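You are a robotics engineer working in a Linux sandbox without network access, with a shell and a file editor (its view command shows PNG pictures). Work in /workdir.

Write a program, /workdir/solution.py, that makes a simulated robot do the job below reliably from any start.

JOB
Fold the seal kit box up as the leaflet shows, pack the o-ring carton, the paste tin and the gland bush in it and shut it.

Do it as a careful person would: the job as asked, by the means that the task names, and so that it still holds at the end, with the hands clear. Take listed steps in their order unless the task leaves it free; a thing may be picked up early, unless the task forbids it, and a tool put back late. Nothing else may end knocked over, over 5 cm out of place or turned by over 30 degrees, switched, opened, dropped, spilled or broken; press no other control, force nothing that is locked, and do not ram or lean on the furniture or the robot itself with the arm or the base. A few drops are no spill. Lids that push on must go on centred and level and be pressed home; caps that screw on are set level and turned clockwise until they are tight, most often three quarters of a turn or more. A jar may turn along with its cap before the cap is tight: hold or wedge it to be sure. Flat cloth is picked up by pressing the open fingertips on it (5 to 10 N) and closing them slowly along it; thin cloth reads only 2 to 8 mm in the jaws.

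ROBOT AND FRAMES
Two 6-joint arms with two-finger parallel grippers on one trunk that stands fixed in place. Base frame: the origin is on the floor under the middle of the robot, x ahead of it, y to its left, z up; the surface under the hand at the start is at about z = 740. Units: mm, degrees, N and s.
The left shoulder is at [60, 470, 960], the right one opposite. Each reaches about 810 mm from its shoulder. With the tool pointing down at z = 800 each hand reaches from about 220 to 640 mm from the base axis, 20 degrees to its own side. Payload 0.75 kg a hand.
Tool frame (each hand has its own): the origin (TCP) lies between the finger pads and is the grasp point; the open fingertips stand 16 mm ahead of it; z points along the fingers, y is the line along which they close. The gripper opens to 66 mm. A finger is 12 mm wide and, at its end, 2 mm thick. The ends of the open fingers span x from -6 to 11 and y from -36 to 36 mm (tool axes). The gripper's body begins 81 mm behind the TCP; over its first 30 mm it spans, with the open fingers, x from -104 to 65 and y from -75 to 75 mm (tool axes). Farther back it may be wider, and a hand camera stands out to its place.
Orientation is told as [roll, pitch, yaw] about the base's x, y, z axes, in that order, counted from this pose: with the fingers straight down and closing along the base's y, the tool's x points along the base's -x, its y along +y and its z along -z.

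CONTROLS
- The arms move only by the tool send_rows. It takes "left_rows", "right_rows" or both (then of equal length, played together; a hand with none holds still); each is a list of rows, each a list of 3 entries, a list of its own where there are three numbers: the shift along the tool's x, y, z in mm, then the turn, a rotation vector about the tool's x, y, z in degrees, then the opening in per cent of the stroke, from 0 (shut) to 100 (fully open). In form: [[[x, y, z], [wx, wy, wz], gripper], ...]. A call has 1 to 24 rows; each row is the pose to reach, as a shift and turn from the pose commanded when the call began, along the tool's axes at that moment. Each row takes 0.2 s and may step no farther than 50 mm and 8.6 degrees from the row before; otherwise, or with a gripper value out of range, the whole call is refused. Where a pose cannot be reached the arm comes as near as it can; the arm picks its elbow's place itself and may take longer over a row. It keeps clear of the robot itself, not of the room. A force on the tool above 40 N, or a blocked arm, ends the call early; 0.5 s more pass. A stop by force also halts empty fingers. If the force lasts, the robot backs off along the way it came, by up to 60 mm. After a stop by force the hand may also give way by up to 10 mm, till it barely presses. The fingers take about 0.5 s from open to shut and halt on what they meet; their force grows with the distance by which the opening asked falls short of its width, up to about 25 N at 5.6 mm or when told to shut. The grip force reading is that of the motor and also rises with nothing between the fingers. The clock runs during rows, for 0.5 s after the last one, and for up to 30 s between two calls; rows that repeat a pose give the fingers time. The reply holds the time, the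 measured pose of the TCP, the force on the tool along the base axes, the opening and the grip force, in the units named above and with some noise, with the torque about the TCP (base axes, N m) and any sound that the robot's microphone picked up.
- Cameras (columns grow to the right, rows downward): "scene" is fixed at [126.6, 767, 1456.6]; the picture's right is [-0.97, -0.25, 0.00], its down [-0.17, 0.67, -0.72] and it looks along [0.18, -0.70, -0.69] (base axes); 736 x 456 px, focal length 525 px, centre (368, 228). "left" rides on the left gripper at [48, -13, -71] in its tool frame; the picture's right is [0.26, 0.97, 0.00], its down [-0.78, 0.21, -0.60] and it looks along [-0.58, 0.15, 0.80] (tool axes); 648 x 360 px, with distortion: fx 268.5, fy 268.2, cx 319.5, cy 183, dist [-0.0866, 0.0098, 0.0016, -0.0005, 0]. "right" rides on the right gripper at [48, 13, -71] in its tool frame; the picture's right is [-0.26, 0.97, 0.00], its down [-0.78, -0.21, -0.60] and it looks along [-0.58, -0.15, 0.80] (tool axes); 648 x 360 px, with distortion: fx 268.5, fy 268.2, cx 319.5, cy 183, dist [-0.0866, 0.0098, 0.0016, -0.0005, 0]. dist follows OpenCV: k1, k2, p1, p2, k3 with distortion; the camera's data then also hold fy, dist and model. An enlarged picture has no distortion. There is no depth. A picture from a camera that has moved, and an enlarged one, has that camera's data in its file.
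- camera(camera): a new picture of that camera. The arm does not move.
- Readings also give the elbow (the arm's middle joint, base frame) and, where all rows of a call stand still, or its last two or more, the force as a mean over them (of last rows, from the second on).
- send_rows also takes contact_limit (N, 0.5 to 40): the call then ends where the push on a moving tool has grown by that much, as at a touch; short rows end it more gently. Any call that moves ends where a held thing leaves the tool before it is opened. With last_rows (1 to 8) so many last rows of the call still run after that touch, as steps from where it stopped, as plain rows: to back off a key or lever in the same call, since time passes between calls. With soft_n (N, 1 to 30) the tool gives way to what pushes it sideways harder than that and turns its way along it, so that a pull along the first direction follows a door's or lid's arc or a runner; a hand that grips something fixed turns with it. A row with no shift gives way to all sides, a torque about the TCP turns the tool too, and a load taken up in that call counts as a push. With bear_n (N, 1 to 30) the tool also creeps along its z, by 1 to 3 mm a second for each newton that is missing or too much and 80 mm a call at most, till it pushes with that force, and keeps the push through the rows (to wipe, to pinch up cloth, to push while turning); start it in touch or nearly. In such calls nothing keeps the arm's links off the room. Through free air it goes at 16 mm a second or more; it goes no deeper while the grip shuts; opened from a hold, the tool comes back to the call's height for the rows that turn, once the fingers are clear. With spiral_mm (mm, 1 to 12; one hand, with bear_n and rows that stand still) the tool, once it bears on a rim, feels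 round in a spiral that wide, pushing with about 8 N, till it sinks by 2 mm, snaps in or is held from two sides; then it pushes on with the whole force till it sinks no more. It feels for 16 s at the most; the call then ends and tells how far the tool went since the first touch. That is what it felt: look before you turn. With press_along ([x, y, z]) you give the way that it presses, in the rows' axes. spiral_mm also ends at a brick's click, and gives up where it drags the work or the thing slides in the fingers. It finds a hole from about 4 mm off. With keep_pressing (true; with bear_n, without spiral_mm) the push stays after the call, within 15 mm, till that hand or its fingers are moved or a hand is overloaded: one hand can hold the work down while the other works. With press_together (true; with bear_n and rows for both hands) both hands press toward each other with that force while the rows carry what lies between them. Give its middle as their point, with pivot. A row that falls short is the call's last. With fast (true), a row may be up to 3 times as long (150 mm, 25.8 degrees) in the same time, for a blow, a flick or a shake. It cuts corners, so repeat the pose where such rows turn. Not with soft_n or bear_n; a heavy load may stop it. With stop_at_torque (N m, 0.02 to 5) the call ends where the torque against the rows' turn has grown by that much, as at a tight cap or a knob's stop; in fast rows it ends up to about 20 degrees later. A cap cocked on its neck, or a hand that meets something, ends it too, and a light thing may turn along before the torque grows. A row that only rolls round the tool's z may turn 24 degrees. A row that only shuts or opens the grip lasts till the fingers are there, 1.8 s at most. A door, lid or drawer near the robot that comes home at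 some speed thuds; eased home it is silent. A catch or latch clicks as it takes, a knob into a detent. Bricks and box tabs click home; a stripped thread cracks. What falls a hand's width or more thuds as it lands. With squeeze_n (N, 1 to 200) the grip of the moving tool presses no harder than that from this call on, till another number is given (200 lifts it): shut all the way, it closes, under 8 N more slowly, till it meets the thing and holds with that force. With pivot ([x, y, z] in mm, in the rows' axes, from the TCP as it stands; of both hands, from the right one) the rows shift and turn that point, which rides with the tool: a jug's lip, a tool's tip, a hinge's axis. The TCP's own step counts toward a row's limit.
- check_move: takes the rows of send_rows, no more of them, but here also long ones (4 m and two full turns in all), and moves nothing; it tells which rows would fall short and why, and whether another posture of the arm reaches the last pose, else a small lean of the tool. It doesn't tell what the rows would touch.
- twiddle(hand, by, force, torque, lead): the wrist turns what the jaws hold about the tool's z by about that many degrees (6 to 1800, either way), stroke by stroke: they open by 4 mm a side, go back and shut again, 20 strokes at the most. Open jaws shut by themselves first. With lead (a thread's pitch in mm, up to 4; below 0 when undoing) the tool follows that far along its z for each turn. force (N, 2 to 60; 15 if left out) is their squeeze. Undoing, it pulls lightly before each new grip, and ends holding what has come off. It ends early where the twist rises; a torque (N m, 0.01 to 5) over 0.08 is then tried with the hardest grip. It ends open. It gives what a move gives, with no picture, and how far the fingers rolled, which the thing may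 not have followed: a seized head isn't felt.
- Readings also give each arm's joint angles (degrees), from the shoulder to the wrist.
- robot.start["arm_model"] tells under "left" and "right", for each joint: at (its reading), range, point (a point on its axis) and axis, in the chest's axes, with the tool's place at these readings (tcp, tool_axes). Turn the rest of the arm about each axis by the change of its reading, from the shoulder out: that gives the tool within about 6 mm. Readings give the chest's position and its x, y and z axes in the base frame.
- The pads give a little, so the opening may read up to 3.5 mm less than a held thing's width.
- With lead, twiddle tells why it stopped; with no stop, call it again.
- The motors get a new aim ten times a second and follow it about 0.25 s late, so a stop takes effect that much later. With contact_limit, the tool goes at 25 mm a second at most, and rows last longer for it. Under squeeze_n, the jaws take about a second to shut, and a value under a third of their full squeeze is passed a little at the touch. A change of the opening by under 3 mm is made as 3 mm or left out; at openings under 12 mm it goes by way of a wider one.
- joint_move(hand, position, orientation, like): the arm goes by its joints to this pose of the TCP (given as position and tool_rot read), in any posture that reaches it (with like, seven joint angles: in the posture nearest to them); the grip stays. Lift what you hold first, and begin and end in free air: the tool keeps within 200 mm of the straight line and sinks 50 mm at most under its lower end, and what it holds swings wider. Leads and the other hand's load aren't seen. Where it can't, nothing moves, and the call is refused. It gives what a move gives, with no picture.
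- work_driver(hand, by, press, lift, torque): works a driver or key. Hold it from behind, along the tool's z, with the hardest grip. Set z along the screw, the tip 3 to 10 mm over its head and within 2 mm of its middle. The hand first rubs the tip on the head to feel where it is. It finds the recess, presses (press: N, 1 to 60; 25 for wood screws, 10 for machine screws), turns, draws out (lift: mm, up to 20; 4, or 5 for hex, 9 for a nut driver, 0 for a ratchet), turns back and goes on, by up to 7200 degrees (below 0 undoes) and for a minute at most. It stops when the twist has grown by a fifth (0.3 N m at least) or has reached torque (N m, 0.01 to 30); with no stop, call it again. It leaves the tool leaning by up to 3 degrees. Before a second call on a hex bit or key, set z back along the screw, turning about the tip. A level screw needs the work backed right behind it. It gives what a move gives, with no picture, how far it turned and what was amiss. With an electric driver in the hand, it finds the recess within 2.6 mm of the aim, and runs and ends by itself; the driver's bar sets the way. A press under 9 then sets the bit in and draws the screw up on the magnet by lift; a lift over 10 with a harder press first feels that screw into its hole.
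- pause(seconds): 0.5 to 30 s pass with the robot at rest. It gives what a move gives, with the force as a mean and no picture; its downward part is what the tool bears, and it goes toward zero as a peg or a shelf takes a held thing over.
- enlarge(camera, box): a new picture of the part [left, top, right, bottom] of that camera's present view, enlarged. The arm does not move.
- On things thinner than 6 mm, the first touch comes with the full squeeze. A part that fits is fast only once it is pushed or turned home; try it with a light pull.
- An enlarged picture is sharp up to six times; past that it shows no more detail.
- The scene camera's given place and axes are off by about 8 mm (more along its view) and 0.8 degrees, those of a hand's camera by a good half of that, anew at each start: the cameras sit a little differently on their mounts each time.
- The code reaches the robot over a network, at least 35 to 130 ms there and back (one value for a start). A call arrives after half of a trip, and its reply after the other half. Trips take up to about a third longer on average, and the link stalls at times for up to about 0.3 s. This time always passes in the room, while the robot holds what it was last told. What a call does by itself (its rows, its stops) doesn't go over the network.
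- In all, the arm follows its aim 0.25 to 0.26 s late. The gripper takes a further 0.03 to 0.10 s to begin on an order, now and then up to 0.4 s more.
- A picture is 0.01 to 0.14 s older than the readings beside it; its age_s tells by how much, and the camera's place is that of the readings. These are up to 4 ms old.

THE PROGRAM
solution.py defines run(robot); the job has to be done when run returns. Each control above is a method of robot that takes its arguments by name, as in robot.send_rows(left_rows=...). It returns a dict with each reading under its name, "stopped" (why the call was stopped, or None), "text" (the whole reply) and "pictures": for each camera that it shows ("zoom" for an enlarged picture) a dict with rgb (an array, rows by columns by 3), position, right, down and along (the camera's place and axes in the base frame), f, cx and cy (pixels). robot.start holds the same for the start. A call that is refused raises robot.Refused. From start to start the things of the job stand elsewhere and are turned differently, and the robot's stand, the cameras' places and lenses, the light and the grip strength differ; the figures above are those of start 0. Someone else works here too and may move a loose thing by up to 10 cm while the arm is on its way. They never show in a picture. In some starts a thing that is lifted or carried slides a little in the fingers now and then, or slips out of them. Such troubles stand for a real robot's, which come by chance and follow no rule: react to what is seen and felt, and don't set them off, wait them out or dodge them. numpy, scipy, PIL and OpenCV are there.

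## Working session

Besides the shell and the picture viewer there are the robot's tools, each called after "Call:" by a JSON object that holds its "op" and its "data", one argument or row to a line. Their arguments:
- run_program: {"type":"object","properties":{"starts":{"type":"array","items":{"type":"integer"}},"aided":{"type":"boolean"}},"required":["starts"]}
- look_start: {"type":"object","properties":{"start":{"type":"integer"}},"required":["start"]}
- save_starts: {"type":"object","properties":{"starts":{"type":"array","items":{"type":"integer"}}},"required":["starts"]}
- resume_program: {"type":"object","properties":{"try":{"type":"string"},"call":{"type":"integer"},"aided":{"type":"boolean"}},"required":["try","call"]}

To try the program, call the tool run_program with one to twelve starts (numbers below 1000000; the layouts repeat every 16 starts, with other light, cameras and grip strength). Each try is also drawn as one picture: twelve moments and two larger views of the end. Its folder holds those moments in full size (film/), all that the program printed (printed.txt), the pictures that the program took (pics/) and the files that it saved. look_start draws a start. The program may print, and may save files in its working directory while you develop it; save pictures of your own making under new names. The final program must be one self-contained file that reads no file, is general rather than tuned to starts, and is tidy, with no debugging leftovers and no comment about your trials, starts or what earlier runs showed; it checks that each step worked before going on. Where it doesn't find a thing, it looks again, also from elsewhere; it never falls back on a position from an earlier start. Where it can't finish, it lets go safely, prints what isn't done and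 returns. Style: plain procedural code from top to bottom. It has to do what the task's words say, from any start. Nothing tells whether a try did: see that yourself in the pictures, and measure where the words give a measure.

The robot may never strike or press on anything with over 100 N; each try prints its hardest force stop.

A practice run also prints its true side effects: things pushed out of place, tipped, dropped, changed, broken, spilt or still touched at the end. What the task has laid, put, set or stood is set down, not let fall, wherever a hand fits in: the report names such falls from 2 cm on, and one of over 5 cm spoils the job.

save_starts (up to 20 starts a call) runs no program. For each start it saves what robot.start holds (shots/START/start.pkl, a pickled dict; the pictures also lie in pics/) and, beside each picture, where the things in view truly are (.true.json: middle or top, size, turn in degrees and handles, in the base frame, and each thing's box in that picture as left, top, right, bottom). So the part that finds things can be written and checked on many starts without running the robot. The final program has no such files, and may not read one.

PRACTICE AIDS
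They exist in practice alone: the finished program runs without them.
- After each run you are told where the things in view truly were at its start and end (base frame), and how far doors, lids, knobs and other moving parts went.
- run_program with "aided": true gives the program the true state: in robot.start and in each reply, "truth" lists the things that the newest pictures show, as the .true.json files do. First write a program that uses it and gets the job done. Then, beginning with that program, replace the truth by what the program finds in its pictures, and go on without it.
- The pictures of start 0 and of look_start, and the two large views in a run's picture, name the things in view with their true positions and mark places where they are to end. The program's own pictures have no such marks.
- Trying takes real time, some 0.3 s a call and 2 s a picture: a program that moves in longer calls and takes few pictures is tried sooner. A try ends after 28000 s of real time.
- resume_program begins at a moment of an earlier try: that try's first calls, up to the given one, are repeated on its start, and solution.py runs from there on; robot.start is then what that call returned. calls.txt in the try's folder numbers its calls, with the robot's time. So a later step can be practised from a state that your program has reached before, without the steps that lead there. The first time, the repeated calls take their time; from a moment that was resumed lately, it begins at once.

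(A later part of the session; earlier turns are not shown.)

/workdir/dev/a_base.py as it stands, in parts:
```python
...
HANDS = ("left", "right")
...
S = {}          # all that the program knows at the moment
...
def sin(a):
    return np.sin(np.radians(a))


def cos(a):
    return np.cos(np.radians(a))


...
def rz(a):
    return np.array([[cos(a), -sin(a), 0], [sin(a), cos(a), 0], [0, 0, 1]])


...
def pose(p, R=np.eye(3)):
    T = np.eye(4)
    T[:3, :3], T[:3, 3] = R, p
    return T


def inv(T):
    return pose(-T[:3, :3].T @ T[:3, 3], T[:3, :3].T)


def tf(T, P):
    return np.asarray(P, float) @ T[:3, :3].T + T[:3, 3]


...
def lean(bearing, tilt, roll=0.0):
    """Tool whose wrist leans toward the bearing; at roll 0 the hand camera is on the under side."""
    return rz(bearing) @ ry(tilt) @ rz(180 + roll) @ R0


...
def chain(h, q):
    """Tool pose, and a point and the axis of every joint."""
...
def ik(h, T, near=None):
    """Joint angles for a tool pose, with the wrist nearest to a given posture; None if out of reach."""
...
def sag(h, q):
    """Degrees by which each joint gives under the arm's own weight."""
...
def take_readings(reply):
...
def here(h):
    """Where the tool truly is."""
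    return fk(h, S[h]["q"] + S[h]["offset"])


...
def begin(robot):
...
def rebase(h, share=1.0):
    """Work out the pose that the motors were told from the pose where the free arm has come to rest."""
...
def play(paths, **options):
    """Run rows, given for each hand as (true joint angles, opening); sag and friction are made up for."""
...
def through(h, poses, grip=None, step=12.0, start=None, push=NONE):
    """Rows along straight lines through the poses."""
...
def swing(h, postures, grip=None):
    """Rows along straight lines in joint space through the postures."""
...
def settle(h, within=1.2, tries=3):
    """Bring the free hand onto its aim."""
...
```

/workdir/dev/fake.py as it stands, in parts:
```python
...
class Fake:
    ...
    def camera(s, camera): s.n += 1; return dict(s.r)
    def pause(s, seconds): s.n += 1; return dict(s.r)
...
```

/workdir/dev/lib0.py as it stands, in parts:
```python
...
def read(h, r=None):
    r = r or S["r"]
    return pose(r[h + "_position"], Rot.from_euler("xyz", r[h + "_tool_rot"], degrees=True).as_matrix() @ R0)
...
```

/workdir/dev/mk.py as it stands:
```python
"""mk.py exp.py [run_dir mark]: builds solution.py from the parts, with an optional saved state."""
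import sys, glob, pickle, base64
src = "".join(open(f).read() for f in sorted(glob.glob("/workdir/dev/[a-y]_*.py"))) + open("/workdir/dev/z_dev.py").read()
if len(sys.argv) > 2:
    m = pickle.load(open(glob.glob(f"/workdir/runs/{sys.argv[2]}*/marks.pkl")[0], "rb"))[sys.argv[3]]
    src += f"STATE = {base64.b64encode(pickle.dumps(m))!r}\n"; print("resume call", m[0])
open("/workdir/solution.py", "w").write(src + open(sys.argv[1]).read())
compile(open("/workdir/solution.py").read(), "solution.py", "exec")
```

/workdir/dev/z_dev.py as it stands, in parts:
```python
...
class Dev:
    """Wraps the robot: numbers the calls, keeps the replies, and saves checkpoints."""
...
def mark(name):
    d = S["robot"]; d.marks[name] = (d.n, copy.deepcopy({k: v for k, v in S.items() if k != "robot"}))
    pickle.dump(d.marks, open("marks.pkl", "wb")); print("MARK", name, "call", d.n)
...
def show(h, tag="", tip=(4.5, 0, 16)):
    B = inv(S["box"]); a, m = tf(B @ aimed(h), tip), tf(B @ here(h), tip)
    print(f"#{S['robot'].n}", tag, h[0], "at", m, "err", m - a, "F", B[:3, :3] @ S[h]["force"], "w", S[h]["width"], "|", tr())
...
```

```bash
cd /workdir; cat >> dev/z_dev.py <<'E'
def at(p, R, tip=(4.5, 0, 16)):
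    R = S["box"][:3, :3] @ R
    return pose(tf(S["box"], p) - R @ tip, R)
E
python3 dev/mk.py dev/x2.py && timeout 60 python3 dev/fake.py 12 | cut -c1-150 | tail -32
```

```text
[ 37.6  53.8  51.   20.8  86.2 -61.4] [68.  40.9 83.1 -7.2 26.3 12. ] (4.5, 33, 18)
#3  r at [-20.  25.  12.] err [0. 0. 0.] F [-1.1 -0.4 -0.3] w 0.0 |  box [312.0, 55.0, 741.0] -3.0 t0
#3  r at [-20.  25.  12.] err [0. 0. 0.] F [-1.1 -0.4 -0.3] w 0.0 |  box [312.0, 55.0, 741.0] -3.0 t0
#4 0 r at [-20.  25.   3.] err [0. 0. 0.] F [-1.1 -0.4 -0.3] w 0.0 |  box [312.0, 55.0, 741.0] -3.0 t0
#5 4 r at [-20.  25.   3.] err [0. 0. 0.] F [-1.1 -0.4 -0.3] w 0.0 |  box [312.0, 55.0, 741.0] -3.0 t0
#6 8 r at [-20.  25.   3.] err [0. 0. 0.] F [-1.1 -0.4 -0.3] w 0.0 |  box [312.0, 55.0, 741.0] -3.0 t0
#7 12 r at [-20.  25.   3.] err [0. 0. 0.] F [-1.1 -0.4 -0.3] w 0.0 |  box [312.0, 55.0, 741.0] -3.0 t0
#8 16 r at [-20.  25.   3.] err [0. 0. 0.] F [-1.1 -0.4 -0.3] w 0.0 |  box [312.0, 55.0, 741.0] -3.0 t0
#9  l at [146.  30.   8.] err [ 0. -0. -0.] F [0.3 0.5 0.3] w 66.0 |  box [312.0, 55.0, 741.0] -3.0 t0
#9  l at [146.  30.   8.] err [ 0. -0. -0.] F [0.3 0.5 0.3] w 66.0 |  box [312.0, 55.0, 741.0] -3.0 t0
#10 0 l at [146.  30.   0.] err [-0.  0.  0.] F [0.3 0.5 0.3] w 66.0 |  box [312.0, 55.0, 741.0] -3.0 t0
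#11 0 l at [146.  30.   0.] err [-0.  0.  0.] F [0.3 0.5 0.3] w 66.0 |  box [312.0, 55.0, 741.0] -3.0 t0
MARK down call 12
#13 0 l at [138.  30.   0.] err [0. 0. 0.] F [0.3 0.5 0.3] w 66.0 |  box [312.0, 55.0, 741.0] -3.0 t0
#14 2 l at [138.  30.   0.] err [0. 0. 0.] F [0.3 0.5 0.3] w 66.0 |  box [312.0, 55.0, 741.0] -3.0 t0
#15 4 l at [138.  30.   0.] err [0. 0. 0.] F [0.3 0.5 0.3] w 66.0 |  box [312.0, 55.0, 741.0] -3.0 t0
#16 6 l at [138.  30.   0.] err [0. 0. 0.] F [0.3 0.5 0.3] w 66.0 |  box [312.0, 55.0, 741.0] -3.0 t0
#17 8 l at [138.  30.   0.] err [0. 0. 0.] F [0.3 0.5 0.3] w 66.0 |  box [312.0, 55.0, 741.0] -3.0 t0
 box [312.0, 55.0, 741.0] -3.0 t0
MARK load call 18
#19 0 l at [137.5  30.    0. ] err [ 0. -0.  0.] F [0.3 0.5 0.3] w 66.0 |  box [312.0, 55.0, 741.0] -3.0 t0
#20 5 l at [137.3  30.    4.4] err [ 0. -0. -0.] F [0.3 0.5 0.3] w 66.0 |  box [312.0, 55.0, 741.0] -3.0 t0
#21 10 l at [136.7  30.    8.9] err [-0.  0.  0.] F [0.3 0.5 0.3] w 66.0 |  box [312.0, 55.0, 741.0] -3.0 t0
#22 15 l at [135.8  30.   13.2] err [-0.  0. -0.] F [0.3 0.5 0.3] w 66.0 |  box [312.0, 55.0, 741.0] -3.0 t0
#23 20 l at [134.4  30.   17.4] err [ 0. -0. -0.] F [0.3 0.5 0.3] w 66.0 |  box [312.0, 55.0, 741.0] -3.0 t0
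#24 30 l at [130.7  30.   25.5] err [-0. -0. -0.] F [0.3 0.5 0.3] w 66.0 |  box [312.0, 55.0, 741.0] -3.0 t0
#25 45 l at [122.6  30.   36.1] err [ 0. -0.  0.] F [0.3 0.5 0.3] w 66.0 |  box [312.0, 55.0, 741.0] -3.0 t0
 box [312.0, 55.0, 741.0] -3.0 t0
MARK up call 26
calls 26
```

Call:
{"op": "run_program", "data": {
  "starts": [12],
  "aided": true
}}

```text
start 12: the program ran to its end; ended at 29 s after 26 calls; force stops 0; side effects: kit box is still touched; picture: runs/011_start12/film.png
truly, at the start (base frame, mm): seal kit box middle [312.0, 55.0, 741.0], turned -3.0 degrees; o-ring carton middle [492.0, -113.0, 750.0], turned -86.0 degrees; seal kit box inside top [312.0, 57.0, 743.0], turned -3.0 degrees; paste tin middle [343.0, -240.0, 749.0], turned -52.0 degrees; gland bush middle [261.0, -166.0, 750.0], turned -93.0 degrees; jack ram middle [432.0, -407.0, 820.0], turned -90.0 degrees; seal kit box inner wall middle [302.0, -109.0, 741.0], turned to -0.0 degrees (shut 90.0, open 0.0); seal kit box wall top middle [304.0, -81.0, 741.0], turned to -0.0 degrees (shut 90.0, open 0.0); wiper ring middle [344.0, -409.0, 769.0], turned -90.0 degrees; seal kit box right front ear middle [417.0, -58.0, 741.0], turned to -0.0 degrees (shut 90.0, open 0.0); seal kit box front wall middle [306.0, -52.0, 741.0], turned to -0.0 degrees (shut 90.0, open 0.0); seal kit box left side middle [200.0, 62.0, 741.0], turned to -0.0 degrees (shut 90.0, open 0.0); seal kit box back wall middle [318.0, 162.0, 741.0], turned to -0.0 degrees (shut 90.0, open 0.0); oil tank middle [512.0, -417.0, 808.0], turned -90.0 degrees; seal kit box left front ear middle [194.0, -46.0, 741.0], turned to -0.0 degrees (shut 90.0, open 0.0); seal kit box left back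 ear middle [206.0, 168.0, 741.0], turned to 0.0 degrees (shut 90.0, open 0.0)
truly, at the end (base frame, mm): seal kit box middle [310.0, 56.0, 741.0], turned -3.0 degrees; o-ring carton middle [492.0, -113.0, 750.0], turned -86.0 degrees; seal kit box inside top [310.0, 57.0, 743.0], turned -3.0 degrees; paste tin middle [343.0, -240.0, 749.0], turned -52.0 degrees; gland bush middle [261.0, -166.0, 750.0], turned -93.0 degrees; seal kit box right side middle [422.0, 51.0, 742.0], turned to 0.5 degrees (shut 90.0, open 0.0); seal kit box back wall middle [315.0, 163.0, 741.0], turned to 0.0 degrees (shut 90.0, open 0.0); seal kit box left side middle [198.0, 61.0, 742.0], turned to 0.0 degrees (shut 90.0, open 0.0); seal kit box right back ear middle [426.0, 157.0, 742.0], turned to 0.0 degrees (shut 90.0, open 0.0); seal kit box left back ear middle [203.0, 167.0, 742.0], turned to 0.0 degrees (shut 90.0, open 0.0); seal kit box front wall middle [305.0, -51.0, 742.0], turned to 0.0 degrees (shut 90.0, open 0.0); seal kit box right front ear middle [417.0, -57.0, 742.0], turned to 0.0 degrees (shut 90.0, open 0.0); seal kit box wall top middle [304.0, -80.0, 742.0], turned to -0.0 degrees (shut 90.0, open 0.0); seal kit box lid middle [319.0, 265.0, 742.0], turned to -0.0 degrees (shut 90.0, open 0.0); seal kit box right lid wing middle [421.0, 264.0, 742.0], turned to 0.0 degrees (shut 90.0, open 0.0); seal kit box inner wall middle [303.0, -109.0, 742.0], turned to -0.0 degrees (shut 90.0, open 0.0)
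truly, parts that move: seal kit box inner wall turns from 90 (shut) to 0 (open) degrees: -0 at the start, -0 to -0 on the way, -0 at the end; seal kit box wall top turns from 90 (shut) to 0 (open) degrees: -0 at the start, -0 to -0 on the way, -0 at the end; seal kit box right front ear turns from 90 (shut) to 0 (open) degrees: -0 at the start, -0 to -0 on the way, 0 at the end; seal kit box front wall turns from 90 (shut) to 0 (open) degrees: -0 at the start, -0 to -0 on the way, 0 at the end; seal kit box left side turns from 90 (shut) to 0 (open) degrees: -0 at the start, -0 to -0 on the way, 0 at the end; seal kit box back wall turns from 90 (shut) to 0 (open) degrees: -0 at the start, -0 to -0 on the way, 0 at the end; seal kit box left front ear turns from 90 (shut) to 0 (open) degrees: -0 at the start, -0 to -0 on the way, 0 at the end; seal kit box left back ear turns from 90 (shut) to 0 (open) degrees: 0 at the start, 0 to 0 on the way, 0 at the end
t [-20.5  24.4   2.8] err [-0.5 -0.6 -0.2] F [-1.4 -7.6  2.8] w 0.0 |  box [312.0, 55.0, 741.0] -3.0 t0
#5 4 r at [-21.1  25.    2.4] err [-1.1 -0.  -0.6] F [1.5 1.5 5. ] w 0.0 |  box [312.0, 55.0, 741.0] -3.0 t0
#6 8 r at [-21.1  24.9   2.4] err [-1.1 -0.1 -0.6] F [0.9 0.8 6.5] w 0.0 |  box [312.0, 55.0, 741.0] -3.0 t0
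#7 12 r at [-21.1  24.9   2.5] err [-1.1 -0.1 -0.5] F [ 2.1  4.3 10.5] w 0.0 |  box [312.0, 55.0, 741.0] -3.0 t0
#8 16 r at [-21.1  24.8   2.5] err [-1.1 -0.2 -0.5] F [ 1.   0.9 12.1] w 0.0 |  box [312.0, 55.0, 741.0] -3.0 t0
#9  l at [146.8  29.6   8.4] err [ 0.8 -0.4  0.4] F [-7.8  6.5  1.8] w 66.0 |  box [312.0, 55.0, 741.0] -3.0 t0
#9  l at [146.8  29.6   8.4] err [ 0.8 -0.4  0.4] F [-7.8  6.5  1.8] w 66.0 |  box [312.0, 55.0, 741.0] -3.0 t0
#10 0 l at [147.3  28.3   2.3] err [ 1.3 -1.7  2.3] F [-8.3  6.8  3.9] w 66.0 |  box [312.0, 55.0, 741.0] -3.0 t0
#11 0 l at [147.8  28.2   2.1] err [ 1.8 -1.8  2.1] F [ 3.3 -0.5  6.8] w 65.5 |  box [312.0, 55.0, 741.0] -3.0 t0
MARK down call 12
#13 0 l at [142.7  30.3   2.4] err [4.7 0.3 2.4] F [12.1 -6.9  0.7] w 66.0 |  box [312.0, 55.0, 741.0] -3.0 t0
#14 2 l at [140.3  31.1   2.3] err [2.3 1.1 2.3] F [ 9.  -5.2  1.2] w 66.0 |  box [312.0, 55.0, 741.0] -3.0 t0
#15 4 l at [137.5  29.5   2.4] err [-0.5 -0.5  2.4] F [ 9.8 -4.8  1.6] w 66.0 |  box [311.0, 55.0, 741.0] -3.0 t0
#16 6 l at [137.3  28.8   2.4] err [-0.7 -1.2  2.4] F [ 9.4 -4.4  3.6] w 66.0 |  box [311.0, 55.0, 741.0] -3.0 t0
#17 8 l at [137.2  28.8   2.3] err [-0.8 -1.2  2.3] F [10.8 -2.5  3.3] w 66.0 |  box [311.0, 55.0, 741.0] -3.0 t0
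 box [311.0, 55.0, 741.0] -3.0 t0
MARK load call 18
#19 0 l at [137.2  29.    2.4] err [-0.3 -1.   2.4] F [2.4 1.2 1.1] w 66.0 |  box [311.0, 55.0, 741.0] -3.0 t0
#20 5 l at [137.1  29.9   2.1] err [-0.2 -0.1 -2.3] F [14.3 -7.5 -3. ] w 66.0 |  box [311.0, 55.0, 741.0] -3.0 t0
#21 10 l at [136.3  31.7   4.1] err [-0.5  1.7 -4.7] F [11.  -4.4 -4.6] w 66.0 | far=2 box [311.0, 55.0, 741.0] -3.0 t0
#22 15 l at [135.6  32.9   6.7] err [-0.2  2.9 -6.5] F [13.9 -6.9 -5.2] w 66.0 | far=5 box [310.0, 56.0, 741.0] -3.0 t0
#23 20 l at [122.4  25.2   9.7] err [-12.1  -4.8  -7.8] F [10.5 -7.8 -3.6] w 66.0 |  box [310.0, 56.0, 741.0] -3.0 t0
#24 30 l at [119.6  27.1  17.3] err [-11.   -2.9  -8.2] F [11.6 -6.6 -2.7] w 66.0 |  box [310.0, 56.0, 741.0] -3.0 t0
#25 45 l at [113.7  28.3  26.5] err [-8.9 -1.7 -9.6] F [11.  -7.6 -3.9] w 66.0 |  box [310.0, 56.0, 741.0] -3.0 t0
 box [310.0, 56.0, 741.0] -3.0 t0
MARK up call 26
```

```bash
cd /workdir; cat >> dev/z_dev.py <<'E'
OFFS = {12: ([0.29, -0.37, 0.29, 0.54, -1.18, -0.15], [-1.94, -1.01, 0.82, 5.13, 0.03, -1.57]), 8: ([-1.4, -0.38, 0.56, 3.21, -0.4, -0.62], [1.17, -0.41, 0.04, -2.27, -1.48, 3.08])}
def dev_begin(robot, st, limit=600):
    begin(Dev(robot, 0, limit)); S["scene"] = {k: v for k, v in robot.start["pictures"]["scene"].items() if k != "rgb"}
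    for h, o in zip(HANDS, OFFS[st]): S[h]["offset"] = np.array(o); rebase(h)
    S["box"] = {12: pose([312, 55, 740], rz(-3.4)), 8: pose([327, 69, 740], rz(11))}[st]
def rebox():
    b = S["robot"].truth["seal kit box"]; S["box"][:2, 3] = b["centre"][:2]
E
cat > dev/x3.py <<'E'
def run(robot):
    dev_begin(robot, 12); B = S["box"][:3, :3]
    Rl = lean(0, 20, 90); tip = (4.5, 33, 16)
    Rr = lean(-115, 35, 0); rt = (9, 0, 18)
    ql = ik("left", at([150, 70, 60], Rl, tip)); qr = ik("right", at([-20, 70, 50], Rr)); print(ql, qr, tip)
    play({"left": swing("left", [ql], 100)}); play({"right": swing("right", [qr], 0)})
    play({"right": through("right", [at([-20, 70, 12], Rr, rt)])}); settle("right")
    play({"right": through("right", [at([-20, 70, 3], Rr, rt)], step=5)})
    play({"right": through("right", [at([-20, 70, 3], Rr, rt)], push=[0, 0, -10]) + through("right", [at([-20, 70, 3], Rr, rt)], push=[0, 0, -22])}); show("right", "", rt)
    S["robot"].camera(camera="left"); mark("held")
    for tilt, N in ((20, 6), (5, 6), (20, 12), (40, 8), (5, 12)):
        print("== tilt", tilt, "N", N); rebox()
        Rl = lean(0, tilt, 90)
        play({"left": through("left", [at([144, 70, 20], Rl, tip), at([144, 70, 8], Rl, tip)])}); settle("left")
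        play({"left": through("left", [at([144, 70, 1], Rl, tip)], step=5) + through("left", [at([144, 70, 1], Rl, tip)], push=[0, 0, -3])[-1:]}); show("left", "down", tip)
        z0 = tf(inv(S["box"]) @ here("left"), tip)[2]
        rows = through("left", [at([138, 70, z0], Rl, tip)], step=3, push=[0, 0, -3]); q = rows[-1][0]
        rows += [(q, 100, B @ [-f, 0, -3]) for f in (N / 2, N, N)]
        play({"left": rows}); show("left", "load", tip)
        u0 = tf(inv(S["box"]) @ here("left"), tip)[0]
        rows = []
        for a in (0, 6, 12, 18, 24):
            q = ik("left", at([u0 - 51 + 51 * cos(a), 70, z0 + 51 * sin(a)], Rl, tip), q); rows.append((q, 100, B @ [-N * cos(a), 0, -N * sin(a) + 1]))
        play({"left": rows}); show("left", "up", tip)
        S["robot"].pause(seconds=3); show("left", "wait", tip)
        play({"left": through("left", [at([146, 70, 30], Rl, tip)])}); show("left", "off", tip)
E
python3 dev/mk.py dev/x3.py && timeout 60 python3 dev/fake.py 12 | cut -c1-150 | grep -v '^#'
```

```text
[ 38.8  56.1  46.1  11.5  94.2 -55.4] [ 69.9  47.5  72.3 -11.   25.9  16.7] (4.5, 33, 16)
MARK held call 6
== tilt 20 N 6
== tilt 5 N 6
== tilt 20 N 12
== tilt 40 N 8Traceback (most recent call last):
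  File "/workdir/dev/fake.py", line 30, in <module>
    f = Fake(); ns["run"](f); print("calls", f.n)
                ~~~~~~~~~^^^
  File "solution.py", line 328, in run
    play({"left": through("left", [at([144, 70, 20], Rl, tip), at([144, 70, 8], Rl, tip)])}); settle("left")
                  ~~~~~~~^^^^^^^^^^^^^^^^^^^^^^^^^^^^^^^^^^^^^^^^^^^^^^^^^^^^^^^^^^^^^^^^^
  File "solution.py", line 233, in through
    raise Failed(f"the {h} hand cannot reach where it has to go")
Failed: the left hand cannot reach where it has to go
```

```bash
cd /workdir; sed -i 's/(40, 8)/(30, 9)/' dev/x3.py; python3 dev/mk.py dev/x3.py && timeout 60 python3 dev/fake.py 12 | cut -c1-150 | grep -v '^#'
```

```text
[ 38.8  56.1  46.1  11.5  94.2 -55.4] [ 69.9  47.5  72.3 -11.   25.9  16.7] (4.5, 33, 16)
MARK held call 6
== tilt 20 N 6
== tilt 5 N 6
== tilt 20 N 12
== tilt 30 N 9
UNREACHABLE left [439.  119.  777.3] [ 36.9  72.5  25.9  16.3 107.8 -54.8]
UNREACHABLE left [439.  119.  770.3] [ 36.9  73.3  25.7  16.3 107.2 -55. ]
UNREACHABLE left [433.1 119.3 770.3] [ 37.2  70.3  31.8  16.2 104.2 -55.6]
UNREACHABLE left [441.1 118.8 799.3] [ 36.8  71.8  23.1  16.6 111.2 -53.9]
== tilt 5 N 12
calls 36
```

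```bash
cd /workdir; sed -i 's/(30, 9)/(25, 9)/' dev/x3.py; python3 dev/mk.py dev/x3.py && timeout 60 python3 dev/fake.py 12 | cut -c1-150 | grep -v '^#'
```

```text
[ 38.8  56.1  46.1  11.5  94.2 -55.4] [ 69.9  47.5  72.3 -11.   25.9  16.7] (4.5, 33, 16)
MARK held call 6
== tilt 20 N 6
== tilt 5 N 6
== tilt 20 N 12
== tilt 25 N 9
== tilt 5 N 12
calls 36
```

Call:
{"op": "run_program", "data": {
  "starts": [12],
  "aided": true
}}

```text
start 12: the program ran to its end; ended at 72 s after 44 calls; force stops 0; side effects: kit box is still touched; picture: runs/012_start12/film.png
truly, at the start (base frame, mm): seal kit box middle [312.0, 55.0, 741.0], turned -3.0 degrees; o-ring carton middle [492.0, -113.0, 750.0], turned -86.0 degrees; seal kit box inside top [312.0, 57.0, 743.0], turned -3.0 degrees; paste tin middle [343.0, -240.0, 749.0], turned -52.0 degrees; gland bush middle [261.0, -166.0, 750.0], turned -93.0 degrees; jack ram middle [432.0, -407.0, 820.0], turned -90.0 degrees; seal kit box inner wall middle [302.0, -109.0, 741.0], turned to -0.0 degrees (shut 90.0, open 0.0); seal kit box wall top middle [304.0, -81.0, 741.0], turned to -0.0 degrees (shut 90.0, open 0.0); wiper ring middle [344.0, -409.0, 769.0], turned -90.0 degrees; seal kit box right front ear middle [417.0, -58.0, 741.0], turned to -0.0 degrees (shut 90.0, open 0.0); seal kit box front wall middle [306.0, -52.0, 741.0], turned to -0.0 degrees (shut 90.0, open 0.0); seal kit box left side middle [200.0, 62.0, 741.0], turned to -0.0 degrees (shut 90.0, open 0.0); seal kit box back wall middle [318.0, 162.0, 741.0], turned to -0.0 degrees (shut 90.0, open 0.0); oil tank middle [512.0, -417.0, 808.0], turned -90.0 degrees; seal kit box left front ear middle [194.0, -46.0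, 741.0], turned to -0.0 degrees (shut 90.0, open 0.0); seal kit box left back ear middle [206.0, 168.0, 741.0], turned to 0.0 degrees (shut 90.0, open 0.0)
truly, at the end (base frame, mm): seal kit box middle [273.0, 61.0, 741.0], turned -3.0 degrees; o-ring carton middle [492.0, -113.0, 750.0], turned -86.0 degrees; seal kit box inside top [273.0, 63.0, 743.0], turned -3.0 degrees; paste tin middle [343.0, -240.0, 749.0], turned -52.0 degrees; gland bush middle [261.0, -166.0, 750.0], turned -93.0 degrees; seal kit box back wall middle [279.0, 168.0, 741.0], turned to 0.0 degrees (shut 90.0, open 0.0); seal kit box right back ear middle [391.0, 161.0, 742.0], turned to 0.0 degrees (shut 90.0, open 0.0); seal kit box right side middle [385.0, 54.0, 742.0], turned to 0.0 degrees (shut 90.0, open 0.0); seal kit box left back ear middle [168.0, 174.0, 742.0], turned to 0.0 degrees (shut 90.0, open 0.0); seal kit box left side middle [161.0, 68.0, 742.0], turned to 0.6 degrees (shut 90.0, open 0.0); seal kit box lid middle [286.0, 270.0, 741.0], turned to -0.0 degrees (shut 90.0, open 0.0); seal kit box right lid wing middle [387.0, 267.0, 742.0], turned to 0.0 degrees (shut 90.0, open 0.0); seal kit box front wall middle [267.0, -46.0, 742.0], turned to 0.0 degrees (shut 90.0, open 0.0); seal kit box left lid wing middle [184.0, 279.0, 742.0], turned to 0.0 degrees (shut 90.0, open 0.0); seal kit box right front ear middle [378.0, -53.0, 742.0], turned to 0.0 degrees (shut 90.0, open 0.0); seal kit box wall top middle [265.0, -75.0, 742.0], turned to -0.0 degrees (shut 90.0, open 0.0)
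truly, parts that move: seal kit box inner wall turns from 90 (shut) to 0 (open) degrees: -0 at the start, -0 to -0 on the way, -0 at the end; seal kit box wall top turns from 90 (shut) to 0 (open) degrees: -0 at the start, -0 to -0 on the way, -0 at the end; seal kit box right front ear turns from 90 (shut) to 0 (open) degrees: -0 at the start, -0 to -0 on the way, 0 at the end; seal kit box front wall turns from 90 (shut) to 0 (open) degrees: -0 at the start, -0 to -0 on the way, 0 at the end; seal kit box left side turns from 90 (shut) to 0 (open) degrees: -0 at the start, -0 to 0.7 on the way, 0.6 at the end; seal kit box back wall turns from 90 (shut) to 0 (open) degrees: -0 at the start, -0 to 0.2 on the way, 0 at the end; seal kit box left front ear turns from 90 (shut) to 0 (open) degrees: -0 at the start, -0 to -0 on the way, -0 at the end; seal kit box left back ear turns from 90 (shut) to 0 (open) degrees: 0 at the start, 0 to 0 on the way, 0 at the end
9 | far=1 box [308.0, 56.0, 741.0] -3.0 t0
#18 load l at [139.   71.    2.5] err [1.  1.  0.2] F [ 9.9 -4.3  1.2] w 66.0 | far=1 box [308.0, 56.0, 741.0] -3.0 t0
#19 up l at [132.9  74.7  14.1] err [-1.6  4.7 -8.9] F [13.3 -4.6 -7.1] w 66.0 | far=12 box [304.0, 59.0, 742.0] -3.0 t0
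#20 wait l at [132.9  74.7  14.1] err [-1.6  4.7 -8.9] F [13.3 -4.6 -7.1] w 66.0 | near=1 far=12 box [304.0, 59.0, 742.0] -3.0 t1
#21 off l at [146.3  71.2  30.2] err [0.3 1.2 0.2] F [-7.   6.7  2.4] w 66.0 | near=1 box [304.0, 59.0, 742.0] -3.0 t0
== tilt 20 N 12
#26 down l at [144.   70.3   3.1] err [-0.   0.3  2.1] F [-0.4  1.2  6.5] w 65.9 | near=1 box [304.0, 59.0, 741.0] -3.0 t0
#27 load l at [136.6  71.8   3.1] err [-1.4  1.8 -0.1] F [15.  -4.4  3.7] w 66.0 | near=1 box [303.0, 59.0, 741.0] -3.0 t0
#28 up l at [111.9  60.9  15.7] err [-20.3  -9.1  -8.1] F [10.4 -7.9 -4. ] w 66.0 | near=1 far=1 box [286.0, 59.0, 741.0] -4.0 t0
#29 wait l at [111.9  60.9  15.7] err [-20.3  -9.1  -8.1] F [10.4 -7.9 -4. ] w 66.0 | near=1 far=1 box [287.0, 59.0, 741.0] -4.0 t0
#30 off l at [147.1  69.6  32.1] err [ 1.1 -0.4  2.1] F [-10.    7.4   2. ] w 66.0 | near=1 far=1 box [287.0, 59.0, 741.0] -4.0 t0
== tilt 25 N 9
#34 down l at [146.1  70.    3.1] err [ 2.1 -0.   2.1] F [-6.3  3.7  7.3] w 65.7 | near=1 far=1 box [287.0, 59.0, 741.0] -4.0 t0
#35 load l at [140.   72.6   3.6] err [2.  2.6 0.4] F [14.9 -4.5  3.7] w 66.0 | near=1 far=1 box [287.0, 59.0, 741.0] -4.0 t0
#36 up l at [120.8  64.8  16. ] err [-14.8  -5.2  -7.8] F [ 7.  -5.  -3.2] w 66.0 | near=1 far=1 box [283.0, 60.0, 741.0] -4.0 t0
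#37 wait l at [120.8  64.8  16. ] err [-14.8  -5.2  -7.8] F [ 7.  -5.  -3.2] w 66.0 | near=1 far=1 box [283.0, 60.0, 741.0] -4.0 t0
#38 off l at [147.9  70.5  29.6] err [ 1.9  0.5 -0.4] F [-6.3  3.9  1.1] w 66.0 | near=1 far=1 box [284.0, 60.0, 741.0] -4.0 t0
== tilt 5 N 12
#40 down l at [144.4  70.8   2.1] err [0.4 0.8 1.1] F [ 0.9 -0.6 11.8] w 65.1 | near=1 far=1 box [284.0, 60.0, 741.0] -4.0 t0
#41 load l at [139.3  71.4   2.4] err [1.3 1.4 0.3] F [ 9.6 -0.9  6.2] w 66.0 | near=1 far=1 box [284.0, 59.0, 741.0] -4.0 t0
#42 up l at [127.3  72.9  12.1] err [ -7.5   2.9 -10.8] F [11.2 -4.2 -6.8] w 66.0 | near=1 far=11 box [273.0, 61.0, 742.0] -4.0 t0
#43 wait l at [127.3  72.9  12.1] err [ -7.5   2.9 -10.8] F [11.2 -4.2 -6.8] w 66.0 | near=1 far=11 box [273.0, 61.0, 742.0] -4.0 t0
#44 off l at [147.   73.2  28.5] err [ 1.   3.2 -1.5] F [-5.3  4.4  1. ] w 66.0 | near=1 box [273.0, 61.0, 741.0] -3.0 t0
```

```bash
cd /workdir; head -14 runs/012_start12/printed.txt
cat > tmp/reg.py <<'E'
import sys,pickle,glob
exec(open('dev/a_base.py').read())
np.set_printoptions(precision=2,suppress=True,linewidth=170)
L=pickle.load(open('runs/012_start12/log.pkl','rb'))
for l in L:
    h=l['h']; q=ik(h,l['T'],np.delete(l['j'],2)); qc=ik(h,l['told'],q)
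    T,pts,ax=chain(h,q); F=np.array(l['F']); M=np.array(l['M'])
    tau=((np.cross((T[:3,3]-pts)/1000,F)+M)*ax).sum(1)
    print(l['n'],h[0],'e',q-qc-sag(h,q),'tau',tau,'M',M)
E
python3 tmp/reg.py
```

```text
[ 38.8  56.1  46.1  11.5  94.2 -55.4] [ 69.9  47.5  72.3 -11.   25.9  16.7] (4.5, 33, 16)
#7  r at [-21.3  70.7   2.6] err [-1.3  0.7 -0.4] F [-0.4 -4.1  4.9] w 0.0 |  box [312.0, 55.0, 741.0] -3.0 t0
MARK held call 8
== tilt 20 N 6
#10 down l at [143.5  71.    3.1] err [-0.5  1.   2.1] F [-8.5  6.5  9.1] w 65.5 |  box [312.0, 55.0, 741.0] -3.0 t0
#11 load l at [138.9  71.6   3.1] err [0.9 1.6 0. ] F [13.1 -5.3  2.8] w 66.0 |  box [312.0, 55.0, 741.0] -3.0 t0
#12 up l at [121.8  62.2  16. ] err [-12.7  -7.8  -7.8] F [11.  -8.4 -3.2] w 66.0 | far=1 box [308.0, 56.0, 741.0] -3.0 t0
#13 wait l at [121.8  62.2  16. ] err [-12.7  -7.8  -7.8] F [11.  -8.4 -3.2] w 66.0 | far=1 box [308.0, 56.0, 741.0] -3.0 t0
#14 off l at [145.9  71.6  30. ] err [-0.1  1.6 -0. ] F [-10.9   7.8   1.2] w 66.0 | far=1 box [308.0, 56.0, 741.0] -3.0 t0
== tilt 5 N 6
#17 down l at [146.2  67.9   2.3] err [ 2.2 -2.1  1.3] F [ 2.6 -1.6  4.7] w 65.9 | far=1 box [308.0, 56.0, 741.0] -3.0 t0
#18 load l at [139.   71.    2.5] err [1.  1.  0.2] F [ 9.9 -4.3  1.2] w 66.0 | far=1 box [308.0, 56.0, 741.0] -3.0 t0
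#19 up l at [132.9  74.7  14.1] err [-1.6  4.7 -8.9] F [13.3 -4.6 -7.1] w 66.0 | far=12 box [304.0, 59.0, 742.0] -3.0 t0
#20 wait l at [132.9  74.7  14.1] err [-1.6  4.7 -8.9] F [13.3 -4.6 -7.1] w 66.0 | near=1 far=12 box [304.0, 59.0, 742.0] -3.0 t1
1 l e [ 0.15 -0.81  0.86 -0.2  -0.29  0.5 ] tau [ 0.21  1.49  3.24 -0.26  2.62  0.05] M [ 0.09 -0.01  0.02]
2 r e [ 0.01 -0.92  1.23  0.4  -0.2   0.32] tau [-0.47  0.22  2.7   0.2   1.7   0.13] M [-0.09  0.1  -0.13]
3 r e [ 0.21 -0.72  0.68 -0.09  0.07 -0.09] tau [-0.44  0.65  2.47 -0.02  1.44 -0.08] M [-0.13 -0.02  0.04]
4 r e [-0.26 -0.58  0.53  1.17 -0.31 -0.89] tau [0.19 0.48 2.32 0.14 1.2  0.02] M [ 0.12 -0.02  0.  ]
5 r e [-0.06 -0.47  0.36 -0.67  0.11  0.71] tau [-1.07  0.18  2.05 -0.03  1.19 -0.01] M [0.12 0.   0.06]
6 r e [-0.03 -0.64  0.3  -0.84  0.16  0.62] tau [-0.49 -0.85  0.94 -0.04  0.81 -0.02] M [-0.13 -0.01 -0.03]
7 r e [-0.02 -2.62 -1.96 -1.14 -1.15  0.65] tau [-0.49 -2.38 -0.5  -0.11  0.11 -0.03] M [ 0.07 -0.01  0.05]
9 l e [-0.33 -1.11  0.44 -0.05 -0.56  0.25] tau [-0.32 -1.45 -1.09 -0.02 -0.27  0.06] M [0.1  0.01 0.03]
10 l e [-0.27 -1.48  0.24  0.09 -0.11  0.26] tau [ 0.07 -2.78  0.92  0.04  2.36  0.14] M [-0.02 -0.23  0.15]
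11 l e [-1.45 -0.18 -0.98 -0.53 -0.32  0.06] tau [-2.12 -4.34 -4.98 -0.59 -2.73 -0.08] M [-0.01 -0.35 -0.1 ]
12 l e [ 0.15  1.46 -1.06  0.05  0.27 -0.29] tau [-0.55 -0.94 -3.42  0.14 -2.88 -0.07] M [-0.12  0.   -0.03]
14 l e [ 0.18 -0.97  1.19  0.05 -0.54 -0.07] tau [ 0.45  1.52  3.34 -0.03  2.54 -0.01] M [-0.11 -0.01  0.03]
15 l e [-0.2  -0.67 -0.16  0.07 -0.13 -0.42] tau [ 0.09 -0.87 -0.98  0.11 -0.4  -0.  ] M [-0.02  0.06  0.  ]
16 l e [-0.03 -0.46  0.03  0.05  0.33  0.05] tau [-0.33  1.39  3.14 -0.27  1.91 -0.09] M [-0.04 -0.04 -0.09]
17 l e [-0.04 -0.64 -0.75  0.02  0.33  0.32] tau [-0.22 -3.02 -2.23 -0.1  -0.55  0.01] M [ 0.06 -0.08  0.  ]
18 l e [-1.36 -0.19 -1.04 -0.69 -0.46  0.21] tau [-1.42 -2.9  -4.2  -0.71 -2.28 -0.16] M [-0.02 -0.29 -0.17]
19 l e [-1.47  1.24 -0.54 -0.23 -0.69  0.03] tau [-2.53  0.93 -3.06 -0.87 -2.88 -0.05] M [-0.09 -0.04 -0.04]
21 l e [ 0.13 -0.7   0.61  0.21 -0.15  0.61] tau [-0.42  0.44  2.65 -0.11  1.94  0.12] M [-0.01 -0.01  0.12]
22 l e [ 0.14 -0.64  0.46 -0.1  -0.19  0.56] tau [ 0.37  1.02  3.23 -0.15  2.55  0.07] M [ 0.02 -0.07  0.06]
23 l e [-0.19 -0.4  -0.1   0.19  0.47  0.36] tau [ 0.08  1.08  2.94 -0.16  2.25  0.06] M [-0.05 -0.03  0.08]
24 l e [-0.2   0.26 -0.46  0.19  0.04  0.37] tau [-0.8  -1.29 -2.54  0.03 -1.76  0.05] M [-0.02  0.07  0.06]
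25 l e [-0.03  0.7  -0.13  0.09 -0.15  0.27] tau [-0.63 -0.54 -3.08  0.01 -2.65  0.04] M [0.08 0.07 0.02]
26 l e [-0.04 -1.39  0.01  0.01 -0.1   0.05] tau [-0.42 -3.1  -1.13 -0.01  0.54  0.11] M [ 0.08 -0.09  0.08]
27 l e [-2.31 -1.09 -0.63 -0.98 -0.88 -0.4 ] tau [-3.05 -4.92 -5.59 -0.99 -2.84 -0.07] M [ 0.08 -0.4  -0.12]
28 l e [-0.03  0.72 -0.26 -0.15 -0.06 -0.45] tau [-0.57 -0.33 -3.11 -0.06 -2.66 -0.06] M [ 0.07  0.01 -0.09]
30 l e [ 0.15 -0.68  0.19  0.31  0.08 -0.03] tau [ 0.26  0.96  3.02 -0.09  2.42  0.07] M [-0.05 -0.03  0.09]
31 l e [-0.01 -0.82 -0.63 -0.2   0.38  0.38] tau [-0.23 -0.97 -0.3  -0.06  0.27  0.06] M [ 0.09 -0.01  0.02]
32 l e [ 0.36 -0.81  0.37 -0.08 -0.29  0.06] tau [-0.05 -1.16 -0.37  0.    0.23  0.07] M [ 0.04 -0.12  0.05]
33 l e [ 0.26 -0.38  0.02 -0.08  0.19 -0.09] tau [ 0.6   1.19  3.08 -0.05  2.34 -0.08] M [-0.14 -0.03 -0.02]
34 l e [ 0.21 -0.79 -0.51  0.04  0.64  0.36] tau [ 0.61 -2.21  0.66  0.29  1.89  0.08] M [ 0.05 -0.03  0.06]
35 l e [-1.97 -0.64 -0.9  -1.03 -0.71  0.05] tau [-3.02 -4.84 -5.43 -0.84 -2.7  -0.09] M [ 0.05 -0.37 -0.14]
36 l e [-0.22  1.05 -0.46 -0.19  0.07 -0.24] tau [-0.55 -0.09 -2.02  0.02 -1.92 -0.08] M [-0.13 -0.03 -0.03]
38 l e [ 0.19  0.01 -0.67 -0.07  0.62  0.01] tau [ 0.68  0.68  1.83  0.07  1.49 -0.11] M [-0.05  0.05 -0.09]
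39 l e [-0.25 -0.34 -1.03  0.03  0.54 -0.16] tau [-0.29 -0.84 -0.48 -0.08 -0.03 -0.07] M [-0.06  0.05 -0.06]
40 l e [-0.26 -0.72 -1.11 -0.3   1.03  0.17] tau [-0.15 -6.11 -3.27 -0.07 -0.16  0.09] M [ 0.05 -0.27  0.08]
41 l e [-2.46 -0.75 -1.44 -1.08 -0.63 -0.34] tau [-2.74 -4.98 -4.74 -1.12 -1.91 -0.03] M [-0.09 -0.51 -0.03]
42 l e [-1.84  1.14 -0.76 -0.36 -0.54 -0.4 ] tau [-2.06  0.91 -2.77 -0.75 -2.57 -0.1 ] M [-0.16 -0.09 -0.08]
44 l e [-0.03 -0.38  0.55 -0.01 -0.01  0.2 ] tau [0.   0.74 2.22 0.06 1.41 0.1 ] M [0.   0.04 0.1 ]
```

```bash
cd /workdir; cat > dev/x4.py <<'E'
def run(robot):
    dev_begin(robot, 12); B = S["box"][:3, :3]
    Rr = lean(-115, 35, 0); rt = (9, 0, 18)
    qr = ik("right", at([-20, 70, 50], Rr))
    play({"left": swing("left", [np.array([20, 10, 80, 0, 90, 0.])], 100)}); play({"right": swing("right", [qr], 0)})
    play({"right": through("right", [at([-20, 70, 12], Rr, rt)])}); settle("right")
    play({"right": through("right", [at([-20, 70, 3], Rr, rt)], step=5)}); show("right", "", rt)
    for f in (5, 10, 15, 20, 25, 30):
        play({"right": through("right", [at([-20, 70, 3], Rr, rt)], push=[0, 0, -f])}); show("right", f, rt)
        print("   told", (S["right"]["told"] - here("right"))[:3, 3], S["robot"].last["text"].split("\n")[0][:200])
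        take_readings(S["robot"].pause(seconds=2)); show("right", "pause", rt)
        play({"left": swing("left", [np.array([20 + f / 5, 10, 80, 0, 90, 0.])], 100)}); show("right", "other moved", rt)
    print(S["robot"].last["text"])
E
python3 dev/mk.py dev/x4.py && timeout 60 python3 dev/fake.py 12 | cut -c1-150 | tail -2
```

```text
chest axes: [[1.0, 0.0, 0.0], [0.0, 1.0, 0.0], [0.0, 0.0, 1.0]]
calls 22
```

Call:
{"op": "run_program", "data": {
  "starts": [12],
  "aided": true
}}

```text
start 12: the program ran to its end; ended at 36 s after 24 calls; force stops 0; side effects: kit box is still touched; picture: runs/013_start12/film.png
truly, at the start (base frame, mm): seal kit box middle [312.0, 55.0, 741.0], turned -3.0 degrees; o-ring carton middle [492.0, -113.0, 750.0], turned -86.0 degrees; seal kit box inside top [312.0, 57.0, 743.0], turned -3.0 degrees; paste tin middle [343.0, -240.0, 749.0], turned -52.0 degrees; gland bush middle [261.0, -166.0, 750.0], turned -93.0 degrees; jack ram middle [432.0, -407.0, 820.0], turned -90.0 degrees; seal kit box inner wall middle [302.0, -109.0, 741.0], turned to -0.0 degrees (shut 90.0, open 0.0); seal kit box wall top middle [304.0, -81.0, 741.0], turned to -0.0 degrees (shut 90.0, open 0.0); wiper ring middle [344.0, -409.0, 769.0], turned -90.0 degrees; seal kit box right front ear middle [417.0, -58.0, 741.0], turned to -0.0 degrees (shut 90.0, open 0.0); seal kit box front wall middle [306.0, -52.0, 741.0], turned to -0.0 degrees (shut 90.0, open 0.0); seal kit box left side middle [200.0, 62.0, 741.0], turned to -0.0 degrees (shut 90.0, open 0.0); seal kit box back wall middle [318.0, 162.0, 741.0], turned to -0.0 degrees (shut 90.0, open 0.0); oil tank middle [512.0, -417.0, 808.0], turned -90.0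 degrees; seal kit box left front ear middle [194.0, -46.0, 741.0], turned to -0.0 degrees (shut 90.0, open 0.0); seal kit box left back ear middle [206.0, 168.0, 741.0], turned to 0.0 degrees (shut 90.0, open 0.0)
truly, at the end (base frame, mm): seal kit box middle [312.0, 55.0, 741.0], turned -3.0 degrees; o-ring carton middle [492.0, -113.0, 750.0], turned -86.0 degrees; seal kit box inside top [312.0, 57.0, 743.0], turned -3.0 degrees; paste tin middle [343.0, -240.0, 749.0], turned -52.0 degrees; gland bush middle [261.0, -166.0, 750.0], turned -93.0 degrees; seal kit box back wall middle [318.0, 162.0, 741.0], turned to 0.0 degrees (shut 90.0, open 0.0); seal kit box left back ear middle [206.0, 168.0, 742.0], turned to 0.0 degrees (shut 90.0, open 0.0); seal kit box left side middle [200.0, 62.0, 742.0], turned to 0.0 degrees (shut 90.0, open 0.0); seal kit box right back ear middle [429.0, 155.0, 741.0], turned to 0.0 degrees (shut 90.0, open 0.0); seal kit box lid middle [323.0, 264.0, 741.0], turned to -0.0 degrees (shut 90.0, open 0.0); seal kit box right side middle [424.0, 49.0, 742.0], turned to 0.0 degrees (shut 90.0, open 0.0); seal kit box left lid wing middle [222.0, 273.0, 741.0], turned to 0.0 degrees (shut 90.0, open 0.0); seal kit box front wall middle [306.0, -52.0, 742.0], turned to -0.0 degrees (shut 90.0, open 0.0); seal kit box right lid wing middle [425.0, 262.0, 742.0], turned to -0.0 degrees (shut 90.0, open 0.0); seal kit box wall top middle [304.0, -81.0, 742.0], turned to 0.0 degrees (shut 90.0, open 0.0); seal kit box right front ear middle [417.0, -58.0, 742.0], turned to -0.0 degrees (shut 90.0, open 0.0)
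truly, parts that move: seal kit box inner wall turns from 90 (shut) to 0 (open) degrees: -0 at the start, -0 to -0 on the way, -0 at the end; seal kit box wall top turns from 90 (shut) to 0 (open) degrees: -0 at the start, -0 to -0 on the way, 0 at the end; seal kit box right front ear turns from 90 (shut) to 0 (open) degrees: -0 at the start, -0 to -0 on the way, -0 at the end; seal kit box front wall turns from 90 (shut) to 0 (open) degrees: -0 at the start, -0 to -0 on the way, -0 at the end; seal kit box left side turns from 90 (shut) to 0 (open) degrees: -0 at the start, -0 to -0 on the way, 0 at the end; seal kit box back wall turns from 90 (shut) to 0 (open) degrees: -0 at the start, -0 to -0 on the way, 0 at the end; seal kit box left front ear turns from 90 (shut) to 0 (open) degrees: -0 at the start, -0 to -0 on the way, -0 at the end; seal kit box left back ear turns from 90 (shut) to 0 (open) degrees: 0 at the start, 0 to 0 on the way, 0 at the end
 pause r at [-20.5  70.5   2.4] err [-0.5  0.5 -0.6] F [1.9 3.  9. ] w 0.0 |  box [312.0, 55.0, 741.0] -3.0 t0
#12 other moved r at [-20.6  70.5   2.4] err [-0.6  0.5 -0.6] F [1.9 3.4 8.8] w 0.0 |  box [312.0, 55.0, 741.0] -3.0 t0
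#13 15 r at [-20.6  70.5   2.4] err [-0.6  0.5 -0.6] F [1.5 2.8 7.3] w 0.0 |  box [312.0, 55.0, 741.0] -3.0 t0
   told [-18.2  -1.6 -19.3] t: 19.8
#14 pause r at [-20.6  70.5   2.5] err [-0.6  0.5 -0.5] F [0.8 3.4 7.8] w 0.0 |  box [312.0, 55.0, 741.0] -3.0 t0
#15 other moved r at [-20.6  70.5   2.5] err [-0.6  0.5 -0.5] F [1.4 3.6 7.6] w 0.0 |  box [312.0, 55.0, 741.0] -3.0 t0
#16 20 r at [-20.6  70.5   2.5] err [-0.6  0.5 -0.5] F [1.3 2.8 7.4] w 0.0 |  box [312.0, 55.0, 741.0] -3.0 t0
   told [-19.4  -5.8 -27. ] t: 24.0
#17 pause r at [-20.6  70.5   2.5] err [-0.6  0.5 -0.5] F [1.4 2.6 7.1] w 0.0 |  box [312.0, 55.0, 741.0] -3.0 t0
#18 other moved r at [-20.6  70.5   2.5] err [-0.6  0.5 -0.5] F [0.6 2.6 8. ] w 0.0 |  box [312.0, 55.0, 741.0] -3.0 t0
#19 25 r at [-20.6  70.5   2.5] err [-0.6  0.5 -0.5] F [1.4 2.3 8.1] w 0.0 |  box [312.0, 55.0, 741.0] -3.0 t0
   told [-20.6 -10.1 -34.4] t: 28.2
#20 pause r at [-20.6  70.4   2.5] err [-0.6  0.4 -0.5] F [1.8 1.8 7.6] w 0.0 |  box [312.0, 55.0, 741.0] -3.0 t0
#21 other moved r at [-20.7  70.4   2.5] err [-0.7  0.4 -0.5] F [0.3 2.9 8.2] w 0.0 |  box [312.0, 55.0, 741.0] -3.0 t0
#22 30 r at [-20.7  70.4   2.5] err [-0.7  0.4 -0.5] F [0.7 2.7 6.9] w 0.0 |  box [312.0, 55.0, 741.0] -3.0 t0
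   told [-21.7 -14.4 -41.8] t: 32.5
#23 pause r at [-20.7  70.4   2.5] err [-0.7  0.4 -0.5] F [1.  1.9 6.6] w 0.0 |  box [312.0, 55.0, 741.0] -3.0 t0
#24 other moved r at [-20.7  70.4   2.5] err [-0.7  0.4 -0.5] F [1.3 2.1 7.3] w 0.0 |  box [312.0, 55.0, 741.0] -3.0 t0
t: 35.9
left_position: [427.6, 296.3, 1042.9]
left_tool_rot: [0.6, 1.4, -25.7]
left_contact_force: [-0.5, 1.0, -0.2]
left_torque: [0.03, -0.03, 0.09]
left_width: 66.0
left_gripper_force: 0.0
left_joint angles: [25.6, 10.2, 0.0, 80.2, -0.6, 91.1, -0.1]
left_elbow: [161.0, 422.0, 1245.0]
right_position: [280.7, 131.6, 757.8]
right_tool_rot: [-4.0, -35.4, 67.5]
right_contact_force: [1.4, 2.0, 7.3]
right_torque: [0.03, -0.01, 0.02]
right_width: 0.0
right_gripper_force: 25.9
right_joint angles: [71.9, 54.0, 0.0, 70.0, -17.7, 21.9, 20.0]
right_elbow: [146.1, -206.1, 1087.9]
left joints allow a turn about the tool's z of: [170.0, -170.0]
chest position: [-0.1, 0.0, 960.1]
chest axes: [[1.0, 0.0, 0.0001], [0.0, 1.0, 0.0], [-0.0001, 0.0, 1.0]]
```

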